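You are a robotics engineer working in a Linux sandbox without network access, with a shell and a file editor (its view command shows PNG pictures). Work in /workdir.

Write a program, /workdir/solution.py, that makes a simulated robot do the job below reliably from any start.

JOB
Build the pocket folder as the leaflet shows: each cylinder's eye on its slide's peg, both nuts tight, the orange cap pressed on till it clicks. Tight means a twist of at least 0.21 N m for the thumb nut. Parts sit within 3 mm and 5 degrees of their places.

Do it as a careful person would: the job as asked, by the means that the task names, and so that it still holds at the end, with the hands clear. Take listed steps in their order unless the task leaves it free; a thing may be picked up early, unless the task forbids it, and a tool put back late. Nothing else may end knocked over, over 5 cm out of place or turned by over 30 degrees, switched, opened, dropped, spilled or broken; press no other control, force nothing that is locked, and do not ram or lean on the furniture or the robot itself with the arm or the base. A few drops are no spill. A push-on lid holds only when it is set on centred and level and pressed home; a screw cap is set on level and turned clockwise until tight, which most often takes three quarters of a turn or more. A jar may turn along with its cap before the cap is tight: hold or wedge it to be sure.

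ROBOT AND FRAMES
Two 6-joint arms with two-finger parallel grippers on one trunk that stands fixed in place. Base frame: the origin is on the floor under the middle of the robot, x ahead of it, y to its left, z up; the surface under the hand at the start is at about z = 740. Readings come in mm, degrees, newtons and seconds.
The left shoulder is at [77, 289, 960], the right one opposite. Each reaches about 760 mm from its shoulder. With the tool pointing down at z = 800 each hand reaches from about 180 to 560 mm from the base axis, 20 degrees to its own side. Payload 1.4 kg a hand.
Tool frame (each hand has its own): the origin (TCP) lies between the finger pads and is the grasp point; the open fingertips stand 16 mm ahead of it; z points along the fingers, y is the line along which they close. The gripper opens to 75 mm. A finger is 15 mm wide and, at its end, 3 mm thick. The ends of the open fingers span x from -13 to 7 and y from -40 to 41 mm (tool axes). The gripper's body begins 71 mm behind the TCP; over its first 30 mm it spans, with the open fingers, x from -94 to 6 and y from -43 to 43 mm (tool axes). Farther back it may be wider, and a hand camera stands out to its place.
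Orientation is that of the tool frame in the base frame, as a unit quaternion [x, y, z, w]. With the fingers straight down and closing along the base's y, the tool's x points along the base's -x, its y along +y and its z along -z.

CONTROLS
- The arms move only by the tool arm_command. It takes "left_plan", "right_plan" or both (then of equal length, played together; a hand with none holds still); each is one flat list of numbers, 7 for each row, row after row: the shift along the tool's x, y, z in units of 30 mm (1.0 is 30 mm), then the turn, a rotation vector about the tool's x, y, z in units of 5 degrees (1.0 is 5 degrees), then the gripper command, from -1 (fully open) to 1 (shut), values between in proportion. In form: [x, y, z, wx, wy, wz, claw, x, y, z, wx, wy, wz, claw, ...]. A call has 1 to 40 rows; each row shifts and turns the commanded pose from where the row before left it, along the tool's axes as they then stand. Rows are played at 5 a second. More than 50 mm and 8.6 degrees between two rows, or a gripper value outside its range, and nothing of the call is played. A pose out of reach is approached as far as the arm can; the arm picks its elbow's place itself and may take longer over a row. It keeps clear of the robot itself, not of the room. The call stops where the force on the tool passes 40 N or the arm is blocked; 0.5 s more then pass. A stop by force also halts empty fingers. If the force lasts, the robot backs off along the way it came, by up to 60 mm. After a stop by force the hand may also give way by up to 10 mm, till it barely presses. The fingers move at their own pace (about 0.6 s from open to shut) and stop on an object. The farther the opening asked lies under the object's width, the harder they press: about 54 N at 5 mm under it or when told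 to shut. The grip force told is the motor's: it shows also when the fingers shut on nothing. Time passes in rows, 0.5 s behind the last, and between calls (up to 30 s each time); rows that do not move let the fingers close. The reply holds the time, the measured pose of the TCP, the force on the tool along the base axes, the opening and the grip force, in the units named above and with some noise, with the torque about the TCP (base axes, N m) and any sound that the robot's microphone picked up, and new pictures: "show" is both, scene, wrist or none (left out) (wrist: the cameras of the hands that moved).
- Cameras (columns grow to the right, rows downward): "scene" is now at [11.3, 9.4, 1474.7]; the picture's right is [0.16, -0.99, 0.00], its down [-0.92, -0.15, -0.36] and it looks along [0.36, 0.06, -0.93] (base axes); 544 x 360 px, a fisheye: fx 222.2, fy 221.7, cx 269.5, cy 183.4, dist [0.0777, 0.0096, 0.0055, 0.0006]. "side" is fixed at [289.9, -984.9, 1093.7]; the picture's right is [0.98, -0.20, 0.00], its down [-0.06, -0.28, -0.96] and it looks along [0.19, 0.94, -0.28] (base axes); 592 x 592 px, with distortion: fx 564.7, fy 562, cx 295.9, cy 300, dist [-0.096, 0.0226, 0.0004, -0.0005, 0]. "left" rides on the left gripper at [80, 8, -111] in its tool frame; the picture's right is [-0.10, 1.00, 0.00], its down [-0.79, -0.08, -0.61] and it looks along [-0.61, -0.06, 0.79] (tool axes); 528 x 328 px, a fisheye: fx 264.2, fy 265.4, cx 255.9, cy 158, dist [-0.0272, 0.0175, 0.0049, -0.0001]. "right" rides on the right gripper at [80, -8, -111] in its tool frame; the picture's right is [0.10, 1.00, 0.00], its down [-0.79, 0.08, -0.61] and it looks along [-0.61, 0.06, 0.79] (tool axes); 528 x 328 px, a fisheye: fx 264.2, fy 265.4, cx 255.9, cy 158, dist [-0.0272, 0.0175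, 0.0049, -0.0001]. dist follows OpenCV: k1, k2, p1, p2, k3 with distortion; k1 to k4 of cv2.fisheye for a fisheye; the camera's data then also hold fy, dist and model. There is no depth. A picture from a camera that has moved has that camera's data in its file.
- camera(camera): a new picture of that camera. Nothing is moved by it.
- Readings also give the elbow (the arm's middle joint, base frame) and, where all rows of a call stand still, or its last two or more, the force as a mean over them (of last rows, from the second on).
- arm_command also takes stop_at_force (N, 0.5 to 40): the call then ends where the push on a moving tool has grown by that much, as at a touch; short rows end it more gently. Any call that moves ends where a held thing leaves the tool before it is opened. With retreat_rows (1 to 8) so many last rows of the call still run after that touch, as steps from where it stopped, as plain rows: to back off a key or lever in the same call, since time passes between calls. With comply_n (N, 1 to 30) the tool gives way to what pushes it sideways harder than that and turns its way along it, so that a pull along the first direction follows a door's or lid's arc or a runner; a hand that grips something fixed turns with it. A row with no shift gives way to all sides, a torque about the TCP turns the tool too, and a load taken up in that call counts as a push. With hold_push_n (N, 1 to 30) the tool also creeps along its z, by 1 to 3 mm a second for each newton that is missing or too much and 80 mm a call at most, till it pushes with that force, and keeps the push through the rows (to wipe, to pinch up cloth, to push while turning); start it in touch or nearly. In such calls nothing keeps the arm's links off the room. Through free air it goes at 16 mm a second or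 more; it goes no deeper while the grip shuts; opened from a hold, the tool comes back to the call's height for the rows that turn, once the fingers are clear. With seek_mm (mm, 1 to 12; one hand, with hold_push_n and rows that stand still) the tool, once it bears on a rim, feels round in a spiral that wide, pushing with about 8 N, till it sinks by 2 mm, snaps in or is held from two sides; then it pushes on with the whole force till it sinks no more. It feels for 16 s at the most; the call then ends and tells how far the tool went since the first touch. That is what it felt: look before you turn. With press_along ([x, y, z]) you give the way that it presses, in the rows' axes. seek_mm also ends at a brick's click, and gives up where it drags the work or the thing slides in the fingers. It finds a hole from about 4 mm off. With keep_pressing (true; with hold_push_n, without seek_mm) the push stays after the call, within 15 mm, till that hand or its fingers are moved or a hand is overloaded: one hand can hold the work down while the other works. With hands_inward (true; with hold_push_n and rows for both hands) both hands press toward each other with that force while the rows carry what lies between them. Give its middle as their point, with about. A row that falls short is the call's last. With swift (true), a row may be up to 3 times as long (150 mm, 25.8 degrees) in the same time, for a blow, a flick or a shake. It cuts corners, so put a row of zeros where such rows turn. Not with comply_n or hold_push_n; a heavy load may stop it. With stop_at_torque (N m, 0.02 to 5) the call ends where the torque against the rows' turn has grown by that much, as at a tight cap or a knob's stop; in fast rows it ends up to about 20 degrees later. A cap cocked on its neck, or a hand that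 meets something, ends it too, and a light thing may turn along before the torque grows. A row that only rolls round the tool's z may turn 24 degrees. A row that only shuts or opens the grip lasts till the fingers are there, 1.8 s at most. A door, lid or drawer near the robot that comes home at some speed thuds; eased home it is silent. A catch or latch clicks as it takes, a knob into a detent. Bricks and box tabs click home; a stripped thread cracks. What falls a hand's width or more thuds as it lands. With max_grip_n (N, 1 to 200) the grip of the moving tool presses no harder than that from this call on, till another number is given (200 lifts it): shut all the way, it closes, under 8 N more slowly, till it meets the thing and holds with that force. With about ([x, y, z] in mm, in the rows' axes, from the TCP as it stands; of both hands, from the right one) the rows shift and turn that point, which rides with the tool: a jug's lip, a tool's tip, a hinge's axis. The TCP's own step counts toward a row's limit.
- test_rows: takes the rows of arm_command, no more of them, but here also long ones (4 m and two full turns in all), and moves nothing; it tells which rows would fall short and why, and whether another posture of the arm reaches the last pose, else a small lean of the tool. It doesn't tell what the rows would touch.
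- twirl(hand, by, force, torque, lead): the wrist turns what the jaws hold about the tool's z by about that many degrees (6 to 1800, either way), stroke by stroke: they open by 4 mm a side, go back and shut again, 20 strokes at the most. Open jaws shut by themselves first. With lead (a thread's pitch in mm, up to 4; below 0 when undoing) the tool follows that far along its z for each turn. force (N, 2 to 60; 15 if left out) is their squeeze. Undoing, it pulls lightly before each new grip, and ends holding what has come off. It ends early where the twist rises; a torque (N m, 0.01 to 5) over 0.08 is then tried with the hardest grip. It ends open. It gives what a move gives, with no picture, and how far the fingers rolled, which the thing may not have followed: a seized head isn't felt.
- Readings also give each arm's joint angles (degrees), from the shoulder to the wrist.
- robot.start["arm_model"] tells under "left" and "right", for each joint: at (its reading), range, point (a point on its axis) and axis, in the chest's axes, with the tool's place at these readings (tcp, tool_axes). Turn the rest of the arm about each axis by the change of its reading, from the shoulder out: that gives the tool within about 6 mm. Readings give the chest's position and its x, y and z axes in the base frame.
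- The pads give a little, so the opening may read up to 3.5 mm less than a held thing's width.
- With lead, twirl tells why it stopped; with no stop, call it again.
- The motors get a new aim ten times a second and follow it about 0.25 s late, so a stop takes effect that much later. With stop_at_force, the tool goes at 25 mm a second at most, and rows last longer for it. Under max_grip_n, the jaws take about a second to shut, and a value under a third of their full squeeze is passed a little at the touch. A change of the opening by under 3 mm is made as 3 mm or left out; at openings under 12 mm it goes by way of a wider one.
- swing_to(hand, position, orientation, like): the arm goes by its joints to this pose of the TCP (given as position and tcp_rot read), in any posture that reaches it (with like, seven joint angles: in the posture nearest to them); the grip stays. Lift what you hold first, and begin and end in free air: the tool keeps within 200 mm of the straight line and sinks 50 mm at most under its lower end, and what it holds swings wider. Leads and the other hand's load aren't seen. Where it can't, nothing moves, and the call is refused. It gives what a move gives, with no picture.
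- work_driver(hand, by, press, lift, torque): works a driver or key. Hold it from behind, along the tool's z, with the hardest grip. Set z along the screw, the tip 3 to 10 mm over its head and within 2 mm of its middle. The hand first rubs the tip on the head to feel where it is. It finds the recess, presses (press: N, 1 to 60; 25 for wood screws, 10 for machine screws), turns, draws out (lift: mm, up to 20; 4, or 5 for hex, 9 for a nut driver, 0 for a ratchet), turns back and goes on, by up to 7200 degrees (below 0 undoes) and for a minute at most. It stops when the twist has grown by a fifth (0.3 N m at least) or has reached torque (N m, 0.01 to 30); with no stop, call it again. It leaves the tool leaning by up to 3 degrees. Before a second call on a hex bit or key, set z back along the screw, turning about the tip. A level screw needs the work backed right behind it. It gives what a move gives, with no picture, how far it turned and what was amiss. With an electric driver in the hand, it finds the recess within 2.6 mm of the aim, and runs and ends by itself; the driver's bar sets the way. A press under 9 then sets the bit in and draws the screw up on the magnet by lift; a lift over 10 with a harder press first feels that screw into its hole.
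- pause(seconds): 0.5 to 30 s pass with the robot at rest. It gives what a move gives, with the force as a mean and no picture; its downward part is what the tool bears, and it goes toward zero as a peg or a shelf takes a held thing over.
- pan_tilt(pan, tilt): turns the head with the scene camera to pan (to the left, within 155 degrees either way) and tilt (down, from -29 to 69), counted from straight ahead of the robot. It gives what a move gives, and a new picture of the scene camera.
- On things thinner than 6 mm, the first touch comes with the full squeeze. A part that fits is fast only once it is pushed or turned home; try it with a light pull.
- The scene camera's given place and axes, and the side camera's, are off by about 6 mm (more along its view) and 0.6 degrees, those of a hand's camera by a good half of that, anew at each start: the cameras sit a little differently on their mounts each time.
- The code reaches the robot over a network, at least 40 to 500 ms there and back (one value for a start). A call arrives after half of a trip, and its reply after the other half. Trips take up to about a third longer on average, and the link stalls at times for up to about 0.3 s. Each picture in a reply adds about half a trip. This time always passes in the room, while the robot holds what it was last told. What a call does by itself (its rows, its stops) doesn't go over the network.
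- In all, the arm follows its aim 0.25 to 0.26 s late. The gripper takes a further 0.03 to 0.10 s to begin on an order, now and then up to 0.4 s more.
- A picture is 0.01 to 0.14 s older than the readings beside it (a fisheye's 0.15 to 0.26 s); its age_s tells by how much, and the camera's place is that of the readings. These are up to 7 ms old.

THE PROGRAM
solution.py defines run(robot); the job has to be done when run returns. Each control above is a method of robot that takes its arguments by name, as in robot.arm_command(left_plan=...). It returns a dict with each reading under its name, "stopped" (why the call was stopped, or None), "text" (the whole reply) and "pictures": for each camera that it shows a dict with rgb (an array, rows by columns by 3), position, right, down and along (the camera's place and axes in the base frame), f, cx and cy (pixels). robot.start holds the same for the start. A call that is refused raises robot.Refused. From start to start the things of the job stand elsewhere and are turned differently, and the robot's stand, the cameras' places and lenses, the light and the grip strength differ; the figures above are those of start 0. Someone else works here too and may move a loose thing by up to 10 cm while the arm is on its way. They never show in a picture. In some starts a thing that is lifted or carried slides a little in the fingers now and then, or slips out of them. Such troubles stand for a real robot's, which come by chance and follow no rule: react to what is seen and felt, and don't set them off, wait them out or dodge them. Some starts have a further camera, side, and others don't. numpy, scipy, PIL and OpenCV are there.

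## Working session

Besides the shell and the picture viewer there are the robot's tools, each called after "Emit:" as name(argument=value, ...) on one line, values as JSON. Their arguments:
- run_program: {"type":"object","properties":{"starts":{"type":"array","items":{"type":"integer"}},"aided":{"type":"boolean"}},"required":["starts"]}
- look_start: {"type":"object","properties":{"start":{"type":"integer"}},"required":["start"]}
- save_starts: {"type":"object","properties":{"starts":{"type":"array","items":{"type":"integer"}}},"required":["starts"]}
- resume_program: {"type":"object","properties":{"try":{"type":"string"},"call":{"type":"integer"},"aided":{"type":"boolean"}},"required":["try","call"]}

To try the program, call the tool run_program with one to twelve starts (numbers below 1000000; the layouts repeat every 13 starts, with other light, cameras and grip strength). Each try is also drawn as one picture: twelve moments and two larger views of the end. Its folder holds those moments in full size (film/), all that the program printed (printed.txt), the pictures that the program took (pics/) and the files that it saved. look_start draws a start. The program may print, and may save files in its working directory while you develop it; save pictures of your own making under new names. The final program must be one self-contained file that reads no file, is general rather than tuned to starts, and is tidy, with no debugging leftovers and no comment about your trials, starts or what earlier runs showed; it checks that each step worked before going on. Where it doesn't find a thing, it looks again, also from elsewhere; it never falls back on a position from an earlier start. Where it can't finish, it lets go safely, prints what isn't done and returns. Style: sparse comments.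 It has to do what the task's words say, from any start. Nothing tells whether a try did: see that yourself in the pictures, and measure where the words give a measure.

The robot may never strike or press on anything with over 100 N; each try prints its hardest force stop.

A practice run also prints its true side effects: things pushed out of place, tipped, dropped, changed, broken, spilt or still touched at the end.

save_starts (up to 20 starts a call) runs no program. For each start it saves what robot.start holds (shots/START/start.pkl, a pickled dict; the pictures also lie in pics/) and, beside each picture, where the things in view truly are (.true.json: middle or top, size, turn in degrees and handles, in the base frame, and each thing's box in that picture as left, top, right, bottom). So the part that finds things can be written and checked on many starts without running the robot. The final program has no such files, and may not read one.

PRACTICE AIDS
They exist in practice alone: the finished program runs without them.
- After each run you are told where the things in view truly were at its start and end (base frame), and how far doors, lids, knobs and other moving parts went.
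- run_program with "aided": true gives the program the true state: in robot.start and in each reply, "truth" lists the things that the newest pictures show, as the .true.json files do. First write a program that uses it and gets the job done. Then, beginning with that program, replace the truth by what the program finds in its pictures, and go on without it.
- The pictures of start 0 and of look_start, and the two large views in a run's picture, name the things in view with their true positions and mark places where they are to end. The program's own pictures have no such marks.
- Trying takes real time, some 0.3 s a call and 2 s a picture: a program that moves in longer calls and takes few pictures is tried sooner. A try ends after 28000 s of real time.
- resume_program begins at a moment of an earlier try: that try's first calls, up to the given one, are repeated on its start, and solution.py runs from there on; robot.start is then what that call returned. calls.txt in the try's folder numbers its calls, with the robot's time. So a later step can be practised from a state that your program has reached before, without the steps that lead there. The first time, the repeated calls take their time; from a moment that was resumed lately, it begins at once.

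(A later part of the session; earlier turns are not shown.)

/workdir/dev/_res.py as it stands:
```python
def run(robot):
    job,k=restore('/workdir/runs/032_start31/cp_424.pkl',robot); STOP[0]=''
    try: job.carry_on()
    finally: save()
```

Emit:
run_program(starts=[100,101,102,103,104,105,106,107,108,109,110,111])

```text
start 100: the program ran to its end; ended at 1710 s after 792 calls; force stops 0; side effects: none; picture: runs/037_start100/film.png
truly, at the start (base frame, mm): pocket template middle [370.0, 267.0, 750.0], turned 85.0 degrees; long folding slide middle [377.0, 393.0, 752.0], turned 100.0 degrees; air cylinder middle [254.0, 54.0, 757.0], turned 165.0 degrees; long folding slide middle [737.0, 272.0, 752.0], turned -86.0 degrees; air cylinder middle [421.0, -271.0, 757.0], turned -113.0 degrees; short folding slide middle [510.0, 403.0, 752.0], turned 160.0 degrees; air cylinder middle [300.0, -43.0, 757.0], turned 49.0 degrees; short folding slide middle [608.0, 270.0, 752.0], turned -109.0 degrees; air cylinder middle [628.0, -300.0, 757.0], turned -100.0 degrees; bridge bar middle [541.0, -514.0, 745.0], turned 54.0 degrees; spacer sleeve middle [334.0, -428.0, 751.0], turned 149.0 degrees; spacer sleeve middle [282.0, -136.0, 751.0], turned 40.0 degrees; thumb nut middle [357.0, -373.0, 747.0], turned 130.0 degrees; thumb nut middle [678.0, -413.0, 747.0], turned -165.0 degrees; size coding cap middle [657.0, -55.0, 752.0], turned 48.0 degrees
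truly, at the end (base frame, mm): pocket template middle [456.0, -20.0, 762.0], turned -90.0 degrees; long folding slide middle [441.0, 70.0, 764.0], turned 90.0 degrees; air cylinder middle [579.0, -84.0, 769.0], turned -25.0 degrees; long folding slide middle [441.0, -111.0, 764.0], turned -90.0 degrees; air cylinder middle [442.0, -158.0, 769.0], turned -90.0 degrees; short folding slide middle [536.0, 24.0, 764.0], turned 25.0 degrees; air cylinder middle [441.0, 117.0, 769.0], turned 90.0 degrees; short folding slide middle [536.0, -64.0, 764.0], turned -25.0 degrees; air cylinder middle [578.0, 44.0, 769.0], turned 25.0 degrees; bridge bar middle [494.0, -20.0, 778.0], turned 90.0 degrees; spacer sleeve middle [495.0, -118.0, 763.0], turned 75.0 degrees; spacer sleeve middle [495.0, 78.0, 763.0], turned 81.0 degrees; thumb nut middle [495.0, -118.0, 791.0], turned -81.0 degrees; thumb nut middle [495.0, 78.0, 791.0], turned -176.0 degrees; size coding cap middle [393.0, -155.0, 764.0], turned -124.0 degrees
Nut tight at about 0.43 N m.
Nut tight at about 0.38 N m.
The pocket folder is built.

start 101: the program ran to its end; ended at 1763 s after 842 calls; force stops 0; side effects: none; picture: runs/037_start101/film.png
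truly, at the start (base frame, mm): pocket template middle [308.0, 208.0, 750.0], turned -167.0 degrees; long folding slide middle [482.0, 298.0, 752.0], turned -5.0 degrees; air cylinder middle [506.0, -268.0, 757.0], turned -106.0 degrees; long folding slide middle [713.0, 388.0, 752.0], turned 163.0 degrees; air cylinder middle [480.0, -362.0, 757.0], turned 148.0 degrees; short folding slide middle [508.0, 409.0, 752.0], turned -105.0 degrees; air cylinder middle [285.0, -118.0, 757.0], turned -80.0 degrees; short folding slide middle [349.0, 38.0, 752.0], turned 111.0 degrees; air cylinder middle [677.0, -259.0, 757.0], turned -180.0 degrees; bridge bar middle [521.0, -526.0, 745.0], turned -51.0 degrees; spacer sleeve middle [349.0, -347.0, 751.0], turned 37.0 degrees; spacer sleeve middle [331.0, -25.0, 751.0], turned 62.0 degrees; thumb nut middle [786.0, -234.0, 747.0], turned -145.0 degrees; thumb nut middle [581.0, -389.0, 747.0], turned 62.0 degrees; size coding cap middle [779.0, -296.0, 752.0], turned -67.0 degrees
truly, at the end (base frame, mm): pocket template middle [506.0, -20.0, 762.0], turned -90.0 degrees; long folding slide middle [491.0, 70.0, 764.0], turned 90.0 degrees; air cylinder middle [491.0, -158.0, 769.0], turned -90.0 degrees; long folding slide middle [491.0, -111.0, 764.0], turned -90.0 degrees; air cylinder middle [629.0, -84.0, 769.0], turned -25.0 degrees; short folding slide middle [586.0, -64.0, 764.0], turned -26.0 degrees; air cylinder middle [491.0, 117.0, 769.0], turned 91.0 degrees; short folding slide middle [585.0, 24.0, 764.0], turned 26.0 degrees; air cylinder middle [629.0, 44.0, 769.0], turned 25.0 degrees; bridge bar middle [545.0, -20.0, 778.0], turned 90.0 degrees; spacer sleeve middle [546.0, 78.0, 763.0], turned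 128.0 degrees; spacer sleeve middle [545.0, -118.0, 763.0], turned -158.0 degrees; thumb nut middle [545.0, 78.0, 791.0], turned -155.0 degrees; thumb nut middle [545.0, -118.0, 791.0], turned 101.0 degrees; size coding cap middle [443.0, -155.0, 764.0], turned 103.0 degrees
Nut tight at about 0.39 N m.
Nut tight at about 0.39 N m.
The pocket folder is built.

start 102: the program ran to its end; ended at 1876 s after 900 calls; force stops 0; side effects: none; picture: runs/037_start102/film.png
truly, at the start (base frame, mm): pocket template middle [312.0, 136.0, 750.0], turned -124.0 degrees; long folding slide middle [429.0, 387.0, 752.0], turned -178.0 degrees; air cylinder middle [592.0, -541.0, 757.0], turned -45.0 degrees; long folding slide middle [569.0, 372.0, 752.0], turned -140.0 degrees; air cylinder middle [477.0, 156.0, 757.0], turned 142.0 degrees; short folding slide middle [771.0, 203.0, 752.0], turned -175.0 degrees; air cylinder middle [442.0, -465.0, 757.0], turned -103.0 degrees; short folding slide middle [642.0, 234.0, 752.0], turned 99.0 degrees; air cylinder middle [610.0, -328.0, 757.0], turned -57.0 degrees; bridge bar middle [290.0, -489.0, 745.0], turned -104.0 degrees; spacer sleeve middle [329.0, -324.0, 751.0], turned -13.0 degrees; spacer sleeve middle [312.0, -208.0, 751.0], turned -43.0 degrees; thumb nut middle [651.0, -434.0, 747.0], turned 8.0 degrees; thumb nut middle [495.0, -329.0, 747.0], turned -61.0 degrees; size coding cap middle [560.0, -450.0, 752.0], turned -125.0 degrees
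truly, at the end (base frame, mm): pocket template middle [506.0, -71.0, 762.0], turned -90.0 degrees; long folding slide middle [491.0, 20.0, 764.0], turned 90.0 degrees; air cylinder middle [629.0, -134.0, 769.0], turned -26.0 degrees; long folding slide middle [491.0, -160.0, 764.0], turned -90.0 degrees; air cylinder middle [491.0, 68.0, 769.0], turned 91.0 degrees; short folding slide middle [585.0, -27.0, 764.0], turned 27.0 degrees; air cylinder middle [491.0, -208.0, 769.0], turned -90.0 degrees; short folding slide middle [585.0, -113.0, 764.0], turned -25.0 degrees; air cylinder middle [628.0, -6.0, 769.0], turned 26.0 degrees; bridge bar middle [545.0, -69.0, 778.0], turned -90.0 degrees; spacer sleeve middle [545.0, 28.0, 763.0], turned 65.0 degrees; spacer sleeve middle [545.0, -168.0, 763.0], turned 118.0 degrees; thumb nut middle [545.0, 28.0, 793.0], turned 174.0 degrees; thumb nut middle [545.0, -168.0, 791.0], turned 108.0 degrees; size coding cap middle [560.0, -450.0, 752.0], turned -125.0 degrees
Nut tight at about 0.39 N m.
Trying again: the left arm fell short: out of reach.
Trying again: the left arm fell short: out of reach.
Trying again: the left arm fell short: out of reach.
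Trying again: the left arm fell short: out of reach.
Trying again: the left arm fell short: out of reach.
Trying again: the left arm fell short: out of reach.
Trying again: the left arm fell short: out of reach.
Trying again: the left arm fell short: out of reach.
Trying again: the left arm fell short: out of reach.
Stopped: the left arm fell short: out of reach. Not done: 1 x cap, tightening the nuts.

start 103: the program ran to its end; ended at 1821 s after 878 calls; force stops 0; side effects: none; picture: runs/037_start103/film.png
truly, at the start (base frame, mm): pocket template middle [301.0, 109.0, 750.0], turned -89.0 degrees; long folding slide middle [565.0, 325.0, 752.0], turned -37.0 degrees; air cylinder middle [362.0, -2.0, 757.0], turned 161.0 degrees; long folding slide middle [746.0, 391.0, 752.0], turned -105.0 degrees; air cylinder middle [270.0, -130.0, 757.0], turned 117.0 degrees; short folding slide middle [441.0, 404.0, 752.0], turned -171.0 degrees; air cylinder middle [587.0, -271.0, 757.0], turned -120.0 degrees; short folding slide middle [644.0, 190.0, 752.0], turned -19.0 degrees; air cylinder middle [363.0, -136.0, 757.0], turned -104.0 degrees; bridge bar middle [534.0, -423.0, 745.0], turned -3.0 degrees; spacer sleeve middle [611.0, -365.0, 751.0], turned 158.0 degrees; thumb nut middle [323.0, -284.0, 747.0], turned 33.0 degrees; thumb nut middle [496.0, -248.0, 747.0], turned -122.0 degrees; size coding cap middle [570.0, -371.0, 752.0], turned 0.0 degrees
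truly, at the end (base frame, mm): pocket template middle [507.0, -20.0, 762.0], turned -90.0 degrees; long folding slide middle [491.0, -111.0, 764.0], turned -90.0 degrees; air cylinder middle [491.0, 118.0, 769.0], turned 90.0 degrees; long folding slide middle [491.0, 70.0, 764.0], turned 90.0 degrees; air cylinder middle [629.0, -84.0, 769.0], turned -25.0 degrees; short folding slide middle [585.0, -64.0, 764.0], turned -26.0 degrees; air cylinder middle [629.0, 44.0, 769.0], turned 25.0 degrees; short folding slide middle [586.0, 24.0, 764.0], turned 25.0 degrees; air cylinder middle [491.0, -158.0, 769.0], turned -90.0 degrees; bridge bar middle [545.0, -19.0, 778.0], turned 90.0 degrees; spacer sleeve middle [545.0, -118.0, 763.0], turned 137.0 degrees; spacer sleeve middle [545.0, 77.0, 763.0], turned -117.0 degrees; thumb nut middle [545.0, -118.0, 791.0], turned -159.0 degrees; thumb nut middle [545.0, 78.0, 791.0], turned 54.0 degrees; size coding cap middle [443.0, -155.0, 764.0], turned -161.0 degrees
Trying again: the short slide is not home.
Nut tight at about 0.39 N m.
Nut tight at about 0.41 N m.
The pocket folder is built.

start 104: the program ran to its end; ended at 1990 s after 878 calls; force stops 0; side effects: none; picture: runs/037_start104/film.png
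truly, at the start (base frame, mm): pocket template middle [343.0, 268.0, 750.0], turned -33.0 degrees; long folding slide middle [743.0, 339.0, 752.0], turned 6.0 degrees; air cylinder middle [342.0, -87.0, 757.0], turned 45.0 degrees; long folding slide middle [549.0, 427.0, 752.0], turned -39.0 degrees; air cylinder middle [276.0, -184.0, 757.0], turned 155.0 degrees; short folding slide middle [641.0, 251.0, 752.0], turned 156.0 degrees; air cylinder middle [656.0, -282.0, 757.0], turned 174.0 degrees; short folding slide middle [345.0, 63.0, 752.0], turned 153.0 degrees; air cylinder middle [637.0, -361.0, 757.0], turned -17.0 degrees; bridge bar middle [552.0, -477.0, 745.0], turned 8.0 degrees; spacer sleeve middle [621.0, -221.0, 751.0], turned 31.0 degrees; spacer sleeve middle [412.0, -367.0, 751.0], turned 113.0 degrees; thumb nut middle [430.0, -244.0, 747.0], turned -54.0 degrees; thumb nut middle [555.0, -284.0, 747.0], turned 123.0 degrees; size coding cap middle [505.0, -344.0, 752.0], turned -51.0 degrees
truly, at the end (base frame, mm): pocket template middle [506.0, -20.0, 762.0], turned -90.0 degrees; long folding slide middle [491.0, -111.0, 764.0], turned -89.0 degrees; air cylinder middle [491.0, -157.0, 769.0], turned -90.0 degrees; long folding slide middle [491.0, 70.0, 764.0], turned 90.0 degrees; air cylinder middle [628.0, -84.0, 769.0], turned -25.0 degrees; short folding slide middle [585.0, 23.0, 764.0], turned 26.0 degrees; air cylinder middle [628.0, 44.0, 769.0], turned 26.0 degrees; short folding slide middle [586.0, -64.0, 764.0], turned -26.0 degrees; air cylinder middle [492.0, 118.0, 769.0], turned 90.0 degrees; bridge bar middle [545.0, -19.0, 778.0], turned -90.0 degrees; spacer sleeve middle [545.0, 78.0, 763.0], turned 70.0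 degrees; spacer sleeve middle [544.0, -118.0, 763.0], turned 43.0 degrees; thumb nut middle [545.0, -118.0, 791.0], turned -64.0 degrees; thumb nut middle [545.0, 78.0, 791.0], turned 41.0 degrees; size coding cap middle [443.0, -155.0, 764.0], turned 68.0 degrees
Trying again: a pose is out of the right arm's reach.
Nut tight at about 0.38 N m.
Nut tight at about 0.45 N m.
The pocket folder is built.

start 105: the program ran to its end; ended at 2258 s after 951 calls; force stops 0; side effects: none; picture: runs/037_start105/film.png
truly, at the start (base frame, mm): pocket template middle [352.0, 427.0, 750.0], turned -14.0 degrees; long folding slide middle [241.0, 270.0, 752.0], turned -131.0 degrees; air cylinder middle [404.0, -146.0, 757.0], turned 167.0 degrees; long folding slide middle [675.0, 568.0, 752.0], turned 78.0 degrees; air cylinder middle [270.0, -22.0, 757.0], turned 65.0 degrees; short folding slide middle [539.0, 464.0, 752.0], turned 4.0 degrees; air cylinder middle [338.0, 91.0, 757.0], turned -153.0 degrees; short folding slide middle [551.0, 385.0, 752.0], turned -167.0 degrees; air cylinder middle [569.0, -233.0, 757.0], turned 134.0 degrees; bridge bar middle [410.0, -382.0, 745.0], turned -117.0 degrees; spacer sleeve middle [374.0, -87.0, 751.0], turned -25.0 degrees; spacer sleeve middle [418.0, -89.0, 751.0], turned -37.0 degrees; thumb nut middle [764.0, -292.0, 747.0], turned 18.0 degrees; thumb nut middle [712.0, -182.0, 747.0], turned -84.0 degrees; size coding cap middle [268.0, -116.0, 752.0], turned 81.0 degrees
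truly, at the end (base frame, mm): pocket template middle [457.0, 130.0, 762.0], turned -90.0 degrees; long folding slide middle [441.0, 220.0, 764.0], turned 90.0 degrees; air cylinder middle [440.0, -7.0, 769.0], turned -89.0 degrees; long folding slide middle [441.0, 40.0, 764.0], turned -90.0 degrees; air cylinder middle [441.0, 268.0, 769.0], turned 89.0 degrees; short folding slide middle [536.0, 86.0, 764.0], turned -27.0 degrees; air cylinder middle [578.0, 193.0, 769.0], turned 26.0 degrees; short folding slide middle [535.0, 173.0, 764.0], turned 25.0 degrees; air cylinder middle [578.0, 66.0, 769.0], turned -25.0 degrees; bridge bar middle [495.0, 130.0, 778.0], turned -90.0 degrees; spacer sleeve middle [496.0, 228.0, 763.0], turned -150.0 degrees; spacer sleeve middle [495.0, 32.0, 763.0], turned -6.0 degrees; thumb nut middle [495.0, 228.0, 791.0], turned -161.0 degrees; thumb nut middle [495.0, 32.0, 791.0], turned -37.0 degrees; size coding cap middle [393.0, -5.0, 764.0], turned -62.0 degrees
Trying again: the left arm fell short: stopped in row 1 (left hand): the held thing left the tool; the commanded pose is now the measured one.
Nut tight at about 0.40 N m.
Nut tight at about 0.38 N m.
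The pocket folder is built.

start 106: the program ran to its end; ended at 1687 s after 806 calls; force stops 0; side effects: none; picture: runs/037_start106/film.png
truly, at the start (base frame, mm): pocket template middle [216.0, 6.0, 750.0], turned 59.0 degrees; long folding slide middle [477.0, 301.0, 752.0], turned 141.0 degrees; air cylinder middle [478.0, -493.0, 757.0], turned -18.0 degrees; long folding slide middle [446.0, 140.0, 752.0], turned 110.0 degrees; air cylinder middle [481.0, -587.0, 757.0], turned 46.0 degrees; short folding slide middle [642.0, 362.0, 752.0], turned 45.0 degrees; air cylinder middle [263.0, -162.0, 757.0], turned -173.0 degrees; short folding slide middle [555.0, 164.0, 752.0], turned -125.0 degrees; air cylinder middle [714.0, -439.0, 757.0], turned -150.0 degrees; bridge bar middle [243.0, -518.0, 745.0], turned 23.0 degrees; spacer sleeve middle [450.0, -655.0, 751.0], turned 147.0 degrees; spacer sleeve middle [559.0, -452.0, 751.0], turned 146.0 degrees; thumb nut middle [643.0, -339.0, 747.0], turned 120.0 degrees; thumb nut middle [376.0, -367.0, 747.0], turned 46.0 degrees; size coding cap middle [585.0, -363.0, 752.0], turned 19.0 degrees
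truly, at the end (base frame, mm): pocket template middle [457.0, -120.0, 762.0], turned -90.0 degrees; long folding slide middle [441.0, -211.0, 764.0], turned -90.0 degrees; air cylinder middle [441.0, -258.0, 769.0], turned -91.0 degrees; long folding slide middle [441.0, -29.0, 764.0], turned 90.0 degrees; air cylinder middle [441.0, 17.0, 769.0], turned 90.0 degrees; short folding slide middle [536.0, -76.0, 764.0], turned 26.0 degrees; air cylinder middle [579.0, -183.0, 769.0], turned -26.0 degrees; short folding slide middle [536.0, -163.0, 764.0], turned -26.0 degrees; air cylinder middle [578.0, -56.0, 769.0], turned 24.0 degrees; bridge bar middle [494.0, -121.0, 778.0], turned -90.0 degrees; spacer sleeve middle [494.0, -22.0, 763.0], turned -129.0 degrees; spacer sleeve middle [495.0, -218.0, 763.0], turned -15.0 degrees; thumb nut middle [495.0, -22.0, 791.0], turned 142.0 degrees; thumb nut middle [495.0, -218.0, 791.0], turned 68.0 degrees; size coding cap middle [393.0, -255.0, 764.0], turned 21.0 degrees; folded jeans middle [532.0, 834.0, 846.0], turned 84.0 degrees
Trying again: the right arm fell short: out of reach.
Nut tight at about 0.38 N m.
Nut tight at about 0.39 N m.
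The pocket folder is built.

start 107: the program ran to its end; ended at 1673 s after 787 calls; force stops 0; side effects: none; picture: runs/037_start107/film.png
truly, at the start (base frame, mm): pocket template middle [531.0, 275.0, 750.0], turned -81.0 degrees; long folding slide middle [264.0, 186.0, 752.0], turned -46.0 degrees; air cylinder middle [365.0, -267.0, 757.0], turned 80.0 degrees; long folding slide middle [727.0, 434.0, 752.0], turned 6.0 degrees; air cylinder middle [582.0, -339.0, 757.0], turned 137.0 degrees; short folding slide middle [315.0, 376.0, 752.0], turned -87.0 degrees; air cylinder middle [342.0, 40.0, 757.0], turned -162.0 degrees; short folding slide middle [545.0, 404.0, 752.0], turned 55.0 degrees; air cylinder middle [659.0, -263.0, 757.0], turned -91.0 degrees; bridge bar middle [302.0, -454.0, 745.0], turned 16.0 degrees; spacer sleeve middle [773.0, -383.0, 751.0], turned -142.0 degrees; spacer sleeve middle [586.0, -250.0, 751.0], turned 44.0 degrees; thumb nut middle [463.0, -278.0, 747.0], turned -44.0 degrees; thumb nut middle [467.0, -392.0, 747.0], turned 59.0 degrees; size coding cap middle [685.0, -419.0, 752.0], turned 159.0 degrees
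truly, at the end (base frame, mm): pocket template middle [506.0, -20.0, 762.0], turned -90.0 degrees; long folding slide middle [491.0, 70.0, 764.0], turned 89.0 degrees; air cylinder middle [492.0, 118.0, 769.0], turned 90.0 degrees; long folding slide middle [491.0, -110.0, 764.0], turned -90.0 degrees; air cylinder middle [629.0, 44.0, 769.0], turned 26.0 degrees; short folding slide middle [586.0, -64.0, 764.0], turned -27.0 degrees; air cylinder middle [491.0, -157.0, 769.0], turned -90.0 degrees; short folding slide middle [585.0, 24.0, 764.0], turned 25.0 degrees; air cylinder middle [628.0, -84.0, 769.0], turned -25.0 degrees; bridge bar middle [545.0, -20.0, 778.0], turned -90.0 degrees; spacer sleeve middle [545.0, 78.0, 763.0], turned 144.0 degrees; spacer sleeve middle [545.0, -118.0, 763.0], turned 21.0 degrees; thumb nut middle [545.0, -118.0, 791.0], turned 162.0 degrees; thumb nut middle [545.0, 78.0, 791.0], turned 168.0 degrees; size coding cap middle [443.0, -155.0, 764.0], turned -120.0 degrees
Nut tight at about 0.44 N m.
Nut tight at about 0.40 N m.
The pocket folder is built.

start 108: the program ran to its end; ended at 1854 s after 895 calls; force stops 0; side effects: none; picture: runs/037_start108/film.png
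truly, at the start (base frame, mm): pocket template middle [493.0, 367.0, 750.0], turned -90.0 degrees; long folding slide middle [452.0, 602.0, 752.0], turned 161.0 degrees; air cylinder middle [362.0, -139.0, 757.0], turned 52.0 degrees; long folding slide middle [664.0, 424.0, 752.0], turned -177.0 degrees; air cylinder middle [384.0, 71.0, 757.0], turned -171.0 degrees; short folding slide middle [740.0, 293.0, 752.0], turned 60.0 degrees; air cylinder middle [406.0, 200.0, 757.0], turned 179.0 degrees; short folding slide middle [374.0, 481.0, 752.0], turned -150.0 degrees; air cylinder middle [684.0, -269.0, 757.0], turned -178.0 degrees; bridge bar middle [362.0, -288.0, 745.0], turned -5.0 degrees; spacer sleeve middle [531.0, -291.0, 751.0], turned 2.0 degrees; spacer sleeve middle [541.0, -149.0, 751.0], turned -118.0 degrees; thumb nut middle [795.0, -280.0, 747.0], turned -27.0 degrees; thumb nut middle [501.0, -203.0, 747.0], turned 37.0 degrees; size coding cap middle [620.0, -127.0, 752.0], turned -80.0 degrees
truly, at the end (base frame, mm): pocket template middle [506.0, 79.0, 762.0], turned -90.0 degrees; long folding slide middle [491.0, 170.0, 764.0], turned 90.0 degrees; air cylinder middle [491.0, -58.0, 769.0], turned -89.0 degrees; long folding slide middle [491.0, -11.0, 764.0], turned -90.0 degrees; air cylinder middle [492.0, 217.0, 769.0], turned 90.0 degrees; short folding slide middle [586.0, 36.0, 764.0], turned -26.0 degrees; air cylinder middle [629.0, 144.0, 769.0], turned 26.0 degrees; short folding slide middle [586.0, 123.0, 764.0], turned 25.0 degrees; air cylinder middle [628.0, 15.0, 769.0], turned -25.0 degrees; bridge bar middle [545.0, 81.0, 778.0], turned -90.0 degrees; spacer sleeve middle [546.0, -18.0, 763.0], turned 81.0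 degrees; spacer sleeve middle [545.0, 178.0, 763.0], turned 133.0 degrees; thumb nut middle [545.0, 178.0, 791.0], turned -26.0 degrees; thumb nut middle [545.0, -18.0, 791.0], turned 126.0 degrees; size coding cap middle [443.0, -55.0, 764.0], turned 100.0 degrees
Nut tight at about 0.40 N m.
Nut tight at about 0.38 N m.
The pocket folder is built.

start 109: the program ran to its end; ended at 2290 s after 972 calls; force stops 0; side effects: none; picture: runs/037_start109/film.png
truly, at the start (base frame, mm): pocket template middle [274.0, 105.0, 750.0], turned -93.0 degrees; long folding slide middle [487.0, 532.0, 752.0], turned -173.0 degrees; air cylinder middle [799.0, -232.0, 757.0], turned 46.0 degrees; long folding slide middle [732.0, 554.0, 752.0], turned -20.0 degrees; air cylinder middle [543.0, -314.0, 757.0], turned -129.0 degrees; short folding slide middle [484.0, 399.0, 752.0], turned -162.0 degrees; air cylinder middle [509.0, -144.0, 757.0], turned -51.0 degrees; short folding slide middle [606.0, 485.0, 752.0], turned -149.0 degrees; air cylinder middle [640.0, -200.0, 757.0], turned 59.0 degrees; bridge bar middle [373.0, -410.0, 745.0], turned -46.0 degrees; spacer sleeve middle [708.0, -214.0, 751.0], turned 164.0 degrees; spacer sleeve middle [373.0, 58.0, 751.0], turned -124.0 degrees; thumb nut middle [359.0, -19.0, 747.0], turned 65.0 degrees; thumb nut middle [395.0, -170.0, 747.0], turned 128.0 degrees; size coding cap middle [694.0, -284.0, 752.0], turned 31.0 degrees
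truly, at the end (base frame, mm): pocket template middle [506.0, 81.0, 762.0], turned -90.0 degrees; long folding slide middle [491.0, 171.0, 764.0], turned 90.0 degrees; air cylinder middle [628.0, 16.0, 769.0], turned -26.0 degrees; long folding slide middle [491.0, -11.0, 764.0], turned -90.0 degrees; air cylinder middle [491.0, -58.0, 769.0], turned -90.0 degrees; short folding slide middle [586.0, 124.0, 764.0], turned 26.0 degrees; air cylinder middle [628.0, 144.0, 769.0], turned 24.0 degrees; short folding slide middle [585.0, 36.0, 764.0], turned -25.0 degrees; air cylinder middle [491.0, 218.0, 769.0], turned 90.0 degrees; bridge bar middle [545.0, 79.0, 778.0], turned -90.0 degrees; spacer sleeve middle [546.0, -18.0, 763.0], turned 172.0 degrees; spacer sleeve middle [545.0, 178.0, 763.0], turned -128.0 degrees; thumb nut middle [545.0, 178.0, 791.0], turned -174.0 degrees; thumb nut middle [545.0, -18.0, 791.0], turned 65.0 degrees; size coding cap middle [443.0, -55.0, 764.0], turned 40.0 degrees
Nut tight at about 0.39 N m.
Nut tight at about 0.39 N m.
The pocket folder is built.

start 110: the program ran to its end; ended at 1965 s after 900 calls; force stops 0; side effects: none; picture: runs/037_start110/film.png
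truly, at the start (base frame, mm): pocket template middle [458.0, 260.0, 750.0], turned -172.0 degrees; long folding slide middle [395.0, 400.0, 752.0], turned 80.0 degrees; air cylinder middle [459.0, -307.0, 757.0], turned -85.0 degrees; long folding slide middle [787.0, 330.0, 752.0], turned -18.0 degrees; air cylinder middle [564.0, -221.0, 757.0], turned -164.0 degrees; short folding slide middle [608.0, 356.0, 752.0], turned -154.0 degrees; air cylinder middle [276.0, -225.0, 757.0], turned 131.0 degrees; short folding slide middle [637.0, 251.0, 752.0], turned 148.0 degrees; air cylinder middle [705.0, -319.0, 757.0], turned -98.0 degrees; bridge bar middle [463.0, -491.0, 745.0], turned 98.0 degrees; spacer sleeve middle [534.0, -313.0, 751.0], turned -167.0 degrees; spacer sleeve middle [670.0, -248.0, 751.0], turned 93.0 degrees; thumb nut middle [323.0, -49.0, 747.0], turned 69.0 degrees; thumb nut middle [349.0, -326.0, 747.0], turned -49.0 degrees; size coding cap middle [573.0, -401.0, 752.0], turned -102.0 degrees
truly, at the end (base frame, mm): pocket template middle [507.0, -21.0, 762.0], turned -90.0 degrees; long folding slide middle [491.0, 70.0, 764.0], turned 90.0 degrees; air cylinder middle [491.0, -157.0, 769.0], turned -89.0 degrees; long folding slide middle [491.0, -110.0, 764.0], turned -90.0 degrees; air cylinder middle [629.0, 44.0, 769.0], turned 25.0 degrees; short folding slide middle [585.0, 24.0, 764.0], turned 26.0 degrees; air cylinder middle [491.0, 118.0, 769.0], turned 91.0 degrees; short folding slide middle [586.0, -64.0, 764.0], turned -26.0 degrees; air cylinder middle [629.0, -84.0, 769.0], turned -25.0 degrees; bridge bar middle [545.0, -19.0, 778.0], turned -90.0 degrees; spacer sleeve middle [544.0, -118.0, 763.0],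 turned 53.0 degrees; spacer sleeve middle [545.0, 78.0, 763.0], turned 143.0 degrees; thumb nut middle [545.0, -118.0, 791.0], turned 8.0 degrees; thumb nut middle [545.0, 78.0, 791.0], turned 69.0 degrees; size coding cap middle [443.0, -155.0, 764.0], turned 117.0 degrees
Trying again: the long slide is not home.
Trying again: the right arm fell short: out of reach.
Nut tight at about 0.42 N m.
Nut tight at about 0.42 N m.
The pocket folder is built.

start 111: the program ran to its end; ended at 2051 s after 866 calls; force stops 0; side effects: none; picture: runs/037_start111/film.png
truly, at the start (base frame, mm): pocket template middle [617.0, 333.0, 750.0], turned 104.0 degrees; long folding slide middle [447.0, 327.0, 752.0], turned 177.0 degrees; air cylinder middle [607.0, -322.0, 757.0], turned -118.0 degrees; long folding slide middle [405.0, 484.0, 752.0], turned -71.0 degrees; air cylinder middle [327.0, -68.0, 757.0], turned 50.0 degrees; short folding slide middle [558.0, 564.0, 752.0], turned 141.0 degrees; air cylinder middle [261.0, -221.0, 757.0], turned -129.0 degrees; short folding slide middle [277.0, 271.0, 752.0], turned 5.0 degrees; air cylinder middle [640.0, -213.0, 757.0], turned -113.0 degrees; bridge bar middle [528.0, -466.0, 745.0], turned 33.0 degrees; spacer sleeve middle [326.0, -212.0, 751.0], turned -1.0 degrees; thumb nut middle [466.0, -281.0, 747.0], turned 122.0 degrees; thumb nut middle [770.0, -278.0, 747.0], turned -123.0 degrees; size coding cap middle [556.0, -173.0, 752.0], turned 4.0 degrees
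truly, at the end (base frame, mm): pocket template middle [506.0, 30.0, 762.0], turned -90.0 degrees; long folding slide middle [491.0, 121.0, 764.0], turned 91.0 degrees; air cylinder middle [627.0, 94.0, 769.0], turned 25.0 degrees; long folding slide middle [491.0, -61.0, 764.0], turned -90.0 degrees; air cylinder middle [491.0, 167.0, 769.0], turned 91.0 degrees; short folding slide middle [585.0, 74.0, 764.0], turned 26.0 degrees; air cylinder middle [491.0, -107.0, 769.0], turned -90.0 degrees; short folding slide middle [586.0, -13.0, 764.0], turned -25.0 degrees; air cylinder middle [629.0, -34.0, 769.0], turned -26.0 degrees; bridge bar middle [545.0, 31.0, 778.0], turned 90.0 degrees; spacer sleeve middle [546.0, -68.0, 763.0], turned -52.0 degrees; spacer sleeve middle [545.0, 128.0, 763.0], turned -55.0 degrees; thumb nut middle [545.0, -68.0, 791.0], turned 133.0 degrees; thumb nut middle [545.0, 128.0, 791.0], turned -124.0 degrees; size coding cap middle [443.0, -105.0, 764.0], turned -145.0 degrees
Nut tight at about 0.40 N m.
Nut tight at about 0.38 N m.
The pocket folder is built.
```

```bash
cd /workdir; ls; ls dev dev/src src 2>/dev/null | head -100; cat dev/final.sh; cat dev/mk.sh; cat dev/res.sh
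```

```text
dev
pics
runs
shots
solution.py
src
start0
v
dev:
_res.py
_seed.py
_t.py
b1.py
b2.py
ba.pkl
ba.py
bd.py
bias.py
c1.py
c2.py
cal.py
cal2.py
cal3.py
cam0.py
chaos.py
col.pkl
crop.py
d1.py
drift.py
e1.py
e2.py
e3.py
e4.py
e5.py
e6.py
e7.py
e8.py
ed1.py
f1.py
f2.py
f3.py
final.sh
final_037.py
full.py
h1.py
h2.py
h3.py
h4.py
j1.py
k0.py
k1.py
kin.py
kin_.py
knock.py
lay.py
lay2.py
lib.py
m1.py
m2.py
masks.pkl
mk.sh
mkc.sh
mkt.sh
mont.py
mov0.py
n1.py
n2.py
n3.py
off.py
p1.py
p2.py
p3.py
p4.py
p5.py
p6.py
p7.py
q1.py
q2.py
q3.py
q4.py
q5.py
rec.py
res.sh
shapes0.py
src_021
src_024
src_025
src_026
src_029
src_033
src_037
sum.py
sv.py
t1.py
t2.py
t3.py
t4.py
t5.py
t6.py
t7.py
tumble.py
tx.py
views.pkl
vis0.py
zoom.py

src:
a_geo.py
#!/bin/sh
cd /workdir && cat src/[a-z]_*.py | grep -v '  #D$' > "${1:-solution.py}" && python3 -c "import ast;ast.parse(open('${1:-solution.py}').read())"
#!/bin/sh
cd /workdir && cat src/[a-y]_*.py dev/rec.py "$@" > solution.py && python3 -c "import ast;ast.parse(open('solution.py').read())"
#!/bin/sh
# res.sh RUN CALL [STOP]
cd /workdir; d=$(ls -d runs/$1*| head -n1)
cat > dev/_res.py <<F
def run(robot):
    job,k=restore('/workdir/$d/cp_$2.pkl',robot); STOP[0]='$3'
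    try: job.carry_on()
    finally: save()
F
dev/mk.sh dev/_res.py; echo $d; date
```

```bash
cd /workdir; wc -l src/*; cat src/e_arm.py
```

```text
  113 src/a_geo.py
  263 src/b_shape.py
  195 src/c_view.py
  177 src/d_find.py
  277 src/e_arm.py
  228 src/f_plan.py
  711 src/g_job.py
   10 src/h_run.py
 1974 total
# ---------------------------------------------------------------- arms

WEIGHT = {"template": 3.2, "long slide": 1.5, "short slide": 1.2, "cylinder": 0.8, "sleeve": 0, "bar": 1.4, "nut": 0, "cap": 0}
PAD, SIGHT = np.array([2.0, 0, 11]), np.array([-0.61, 0, 0.79])


class Arm:
    """One arm: its readings, a filter for where it truly is, and moves that allow for friction."""

    # Filter state: joint offsets, sag, backlash, local joint error, base error, tool error, local shift.
    SPREAD = np.r_[[2.5] * 6, 0, 0.1, 0.15, 0.7, 0.7, 0, [0.3] * 6, [0.2] * 6,
                   12, 12, 10, 0.5, 0.5, 0, 0.7, 0.7, 0.7, 0.3, 0.3, 0.3, [0.5] * 3]
    LOCAL = np.r_[18:24, 36:39]
    # Friction holds a joint while its aim lies within BAND of it. WAY is the direction in which it arrives.
    BAND = np.array([0.4, 1.6, 0.85, 0.9, 0.75, 0.6])
    WAY = np.array([1, 1, 1, -1, 1, 1])
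    BACK_OFF = np.array([0.7, 2.0, 1.0, 1.5, 1.4, 1.4])
    SHOULDER = np.eye(6)[1]
    STIFFNESS = np.radians([80, 80, 80, 10, 10, 10])

    def __init__(self, robot, name):
        self.robot, self.name, self.side = robot, name, SIDE[name]
        self.x, self.cov = np.zeros(39), sigmas(*self.SPREAD)
        self.slack, self.bias = np.zeros(6), np.array([0, -0.3, -0.2, 0, 0, 0])
        self.q, self.grip, self.mount, self.held, self.synced, self.clicked = None, -1.0, None, None, False, False
        self.shyness = 14.0
        self.read(robot.start)
        self.aim = self.q

    def read(self, reply):
        self.reply = reply
        self.reading = shift(*reply[self.name + "_position"])
        self.reading[:3, :3] = Rotation.from_quat(reply[self.name + "_tcp_rot"]).as_matrix()
        self.opening, self.torque = reply[self.name + "_grip_width"], reply[self.name + "_ft_torque"]
        self.clicked |= bool(re.search(r"heard:.*(snap|click)", reply.get("text", "")))
        q = np.delete(reply[self.name + "_joint angles"], 2)
        errors = untwist(inv(self.reading) @ forward(self.side, q + np.vstack([np.zeros(6), np.eye(6) * 0.01])))
        errors /= [0.08, 0.08, 0.08, 0.04, 0.04, 0.04]
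        J = (errors[1:] - errors[0]).T / 0.01
        q = q - np.linalg.solve(J.T @ J + np.eye(6) / 0.035 ** 2, J.T @ errors[0])
        if self.q is not None:
            keep = np.ones(39)
            keep[self.LOCAL] = np.exp(-(norm(q - self.q) + 0.1) / 40)
            self.x = self.x * keep
            self.cov = self.cov * np.outer(keep, keep) + np.diag((1 - keep ** 2) * self.SPREAD ** 2)
        self.q = q

    def load(self, q):
        """Torques of the arm's own weight and of the held part, in N m."""
        shoulder, elbow, fourth, wrist, tool = links(self.side, q)
        at = [T[..., :3, 3] for T in (shoulder, elbow, fourth, wrist)]
        weights = [(14.7, (at[0] + at[1]) / 2), (9.8, (at[1] + at[2]) / 2), (4.4, at[2]), (3.9, at[3]),
                   (6.9, (tool @ [-44, 0, -96, 1])[..., :3]), (self.weight, (tool @ np.r_[PAD, 1])[..., :3])]
        axes = [shoulder[..., :3, 1]] * 3 + [wrist[..., :3, 0] * self.side, tool[..., :3, 2] * -self.side]
        torques = np.zeros(np.shape(q))
        for j, (axis, pivot, first) in enumerate(zip(axes, at + at[3:], (0, 1, 3, 4, 5))):
            torques[..., j + 1] = sum(w * (np.cross(c - pivot, -UP) * axis).sum(-1) for w, c in weights[first:]) / 1000
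        return torques

    def idle(self, q, push=0.0):
        """The aim that leaves the joints in the middle of their friction while the tool pushes with that force."""
        pads = (forward(self.side, q + np.vstack([np.zeros(6), np.eye(6) * 0.01])) @ np.r_[PAD, 1])[:, :3]
        torques = (pads[1:] - pads[0]) / np.radians(0.01) @ (push + UP * self.weight) / 1000
        return q + self.bias + torques / self.STIFFNESS

    def errors(self, q, slack, x):
        base = shift(60, 300 * self.side, 960)
        joints = x[..., :6] + x[..., 6:12] * self.load(q) + x[..., 12:18] * slack + x[..., 18:24]
        return joints, shift(*x[..., 36:].T) @ base @ twist(x[..., 24:30]) @ inv(base), twist(x[..., 30:36])

    def place_of(self, q, slack, x=None):
        joints, base, tool = self.errors(q, slack, self.x if x is None else x)
        return base @ forward(self.side, q + joints) @ tool

    @property
    def pose(self):
        return self.place_of(self.q, self.slack)

    @property
    def weight(self):
        return WEIGHT[self.held.kind] if self.held else 0.0

    @property
    def gripping(self):
        return bool(self.held) and self.opening > self.width - 6

    def joints_for(self, T, slack=0):
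        _, base, tool = self.errors(self.q, slack, self.x)
        q = true = inverse(self.side, inv(base) @ T @ inv(tool))
        for _ in range(2):
            q = true - self.errors(q, slack, self.x)[0]
        return q

    def camera_slopes(self):
        cameras = self.place_of(self.q, self.slack, self.x + np.vstack([np.zeros(39), np.eye(39) * 0.01])) @ self.mount
        return cameras[0], untwist(inv(cameras[0]) @ cameras[1:]).T / 0.01

    def learn(self, camera, camera_cov):
        """Takes over what a picture told about the camera's place."""
        for final in False, False, True:
            guess, H = self.camera_slopes()
            gain = self.cov @ H.T @ inv(H @ self.cov @ H.T + 1e-8 * np.eye(6))
            self.x = self.x + gain @ untwist(inv(guess) @ camera)
            if final:
                self.cov = self.cov - gain @ (H @ self.cov @ H.T - camera_cov) @ gain.T
                self.cov = (self.cov + self.cov.T) / 2

    def swing(self, T):
        """Goes by the joints to a pose, which makes the commanded pose known again: it drifts, and any stop resets it."""
        aim = self.joints_for(T)
        goal = forward(self.side, aim)
        before = self.q
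        self.call("swing_to", hand=self.name, position=goal[:3, 3].tolist(), like=np.insert(aim, 2, 0).tolist(),
                  orientation=Rotation.from_matrix(goal[:3, :3]).as_quat().tolist())
        self.aim, self.slack, self.synced = aim, np.clip((self.q - before) / 2, -1, 1), True

    def call(self, control, **options):
        try:
            self.read(getattr(self.robot, control)(**options))
        except self.robot.Refused as refusal:
            raise Trouble("the %s arm refused a move (%s)" % (self.name, refusal))
        return self.reply

    def play(self, aims, pace=1.0, still=1, **options):
        """Commands the joints along straight pieces through the given aims."""
        path = [self.aim]
        for aim in np.clip(aims, LOW + [1, 1, 3, 1, 1, 1], HIGH - 1):
            poses = forward(self.side, np.linspace(path[-1], aim, 9))
            rates = norm(untwist(inv(poses[:-1]) @ poses[1:]).reshape(8, 2, 3), axis=2) * 8 / [32, 6]
            count = max(rates.max(), np.abs(aim - path[-1]).max() / 8) / pace
            path += list(np.linspace(path[-1], aim, int(count) + 2)[1:])
        path = np.array(path + [path[-1]] * still)
        poses = forward(self.side, path)
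        steps = untwist(inv(poses[:-1]) @ poses[1:]) / [30, 30, 30, 5, 5, 5]
        rows = np.c_[steps, np.full(len(steps), self.grip)]
        model = self.q
        for aim in path:
            moved = np.clip(0, aim - self.idle(model) - self.BAND, aim - self.idle(model) + self.BAND)
            model, self.slack = model + moved, np.clip(self.slack + moved * 3, -1, 1)
        for first in range(0, len(rows), 40):
            reply = self.call("arm_command", **{self.name + "_plan": rows[first:first + 40].ravel().tolist()}, **options)
            if reply["stopped"] or "short by" in reply["text"]:
                self.aim, self.synced = self.q, False
                self.shyness += 5 * ("robot's body" in reply["text"])
                raise Trouble("the %s arm fell short: %s" % (self.name, reply["stopped"] or "out of reach"))
        self.aim = path[-1]

    def reachable(self, T):
        q = self.joints_for(T, self.WAY)
        if (q < LOW + [1, 1, 6, 1, 1, 1]).any() or (q > HIGH - 1).any():
            raise Trouble("a pose is out of the %s arm's reach" % self.name)
        return q

    def aims(self, path, push=0.0):
        """The aims that draw the joints along a path against their friction."""
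        pull, last, aims = np.clip(self.aim - self.idle(self.q, push), -self.BAND, self.BAND), self.q, []
        for q in path:
            moving = np.abs(q - last) > 0.2
            pull, last = np.where(moving, self.BAND * np.sign(q - last), pull), np.where(moving, q, last)
            aims.append(self.idle(q, push) + pull)
        return aims

    def move(self, T, via=()):
        self.play(self.aims(list(via) + [self.reachable(T)]), still=2)

    def line(self, start, T):
        count = int(norm(T[:3, 3] - start[:3, 3]) / 6) + 1
        poses = start @ twist(untwist(inv(start) @ T) * np.arange(1, count + 1)[:, None] / count)
        return self.reachable(poses) + self.joints_for(start, self.slack) - self.joints_for(start, self.WAY)

    def glide(self, T, push=0.0):
        """Goes to a pose with the tool in a straight line."""
        self.play(self.aims(self.line(self.pose, T), push), 0.5)

    def rise(self, height):
        try:
            path = self.line(self.pose, shift(z=height) @ self.pose)
        except Trouble:
            path = [self.raised(self.q, height)]
        self.play(self.aims(path), 0.5)

    def raised(self, q, height):
        """The joints after a turn of the shoulder alone that lifts the tool by so much."""
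        z = forward(self.side, np.array([q, q - self.SHOULDER]))[:, 2, 3]
        return q - self.SHOULDER * height / (z[1] - z[0])

    def arrive(self, q, gain):
        """Backs every joint off and comes down on q, so that friction and backlash repeat."""
        aim, back = self.idle(q) + self.WAY * self.BAND, self.WAY * self.BACK_OFF
        start = aim - back - 2 * self.WAY * self.BAND
        ramp = [np.where(self.SHOULDER, *shares) for shares in ((1, 0.7), (0.65, 0.25), (0.3, 0), (0, 0))]
        self.play([np.where(self.SHOULDER, start, self.aim), start, start] + [aim - back * share for share in ramp], 1.4)
        if np.abs(q - self.q).max() > 7:
            self.aim, self.synced = self.q, False
            raise Trouble("the %s arm strayed from its aim" % self.name)
        self.bias = np.clip(self.bias + gain * np.clip(q - self.q, -1.5, 1.5), -2.5, 2.5)

    def hover(self, T, tolerance=2.0):
        for attempt in range(int(6 / tolerance)):
            self.arrive(self.reachable(T), 0.5 if attempt else 0.9)
            if norm((self.pose - T)[:2, 3]) < tolerance:
                return

    def landing(self, T):
        """The joints at which a turn of the shoulder alone brings the tool to the height of the pose."""
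        return self.raised(self.q, (T - self.pose)[2, 3])

    def landing_miss(self, T, points):
        return norm((carry(self.place_of(self.landing(T), self.slack), points) - carry(T, points))[:, :2], axis=1).max()

    def poise(self, T, height, points, tolerance):
        """Hovers so that the shoulder alone will land the points (tool frame) where the pose has them."""
        for attempt in range(12):
            self.arrive(self.raised(self.reachable(T), height), 0.35)
            dbg('    poise', round(self.landing_miss(T, points), 2), self.raised(self.reachable(T), height) - self.q)  #D
            if self.landing_miss(T, points) < tolerance * (1 + attempt / 8):
                return

    def dip(self, depth):
        """Lowers the tool by the shoulder alone; tells whether it got so far."""
        goal, z = self.raised(self.q, -depth), self.pose[2, 3] - depth
        for extra in 0, 0.3, 0.6:
            self.play([self.idle(goal) + self.BAND * [0.4, 1, 0.6, 0.3, 0.4, 0.4] + extra * self.SHOULDER], 0.2)
            if self.pose[2, 3] < z + 1.5:
                return True
        return False

    def press(self, force):
        """Bears straight down on what the tool touches."""
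        self.play([self.idle(self.q, -UP * force) + self.BAND * [0, 1, 0.6, 0, 0, 0]], 0.3)

    def wiggle(self, force, size):
        """Eases off and bears down again while the wrist strains to and fro."""
        idle, phase = self.idle(self.q), np.linspace(0, np.pi, 25)[:, None]
        bearing_down = self.idle(self.q, -UP * force) + self.BAND * [0, 1, 0.6, 0, 0, 0] - idle
        self.play(idle + bearing_down * (0.2 - 0.8 * np.cos(phase)) + np.sin(phase * [0, 0, 0, 10, 8, 6]) * size)

    def relax(self):
        self.play([self.idle(self.q)])

    def open(self, opening):
        self.grip = float(np.clip(1 - opening / 37.5, -1, 1))
        self.play([self.aim], still=1)

    def shut(self, force=200):
        self.grip = 1.0
        self.play([self.aim], still=2, max_grip_n=force)

    def let_go(self, opening):
        self.relax()
        self.open(opening)
        self.rise(40)
        self.synced = False

    def picture(self):
        """A picture with the hand masked out, and the doubt about the camera's place."""
        view = View(self.robot.camera(camera=self.name)["pictures"][self.name])
        if self.mount is None:
            fingers = Thing("fingers", self.reading, finger_outline(self.opening))
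            fit(view, sigmas(2, 2, 4.5, 0.3, 0.3, 0.3), [fingers], {})
            self.mount = inv(self.reading) @ view.pose
        view.pose, H = self.camera_slopes()
        hand = Thing("hand", self.pose, hand_shape(self.side, self.opening + 1))
        view.free &= ~grown(view.silhouette(hand, ("finger", "body")), 2)
        return view, H @ self.cov @ H.T

    def faces(self, thing):
        to = thing.middle - (self.pose @ [80, 0, -111, 1])[:3]
        return norm(to) < 480 and unit(to) @ self.pose[:3, :3] @ SIGHT > 0.45

    def slip_doubt(self, scale):
        """How far the held thing may have moved between the pads, in its own frame."""
        fall, depth = np.r_[self.pose[2, :3], 0, 0, 0] * scale, np.r_[SIGHT, 0, 0, 0] * (self.held.kind not in ROUND)
        change = frame_change(inv(self.hold) @ shift(*PAD))
        return change @ (sigmas(0.1, 0.4, 0.1, 0.6, 0.5 + scale, 0.6) + np.outer(fall, fall) + np.outer(depth, depth)) @ change.T
```

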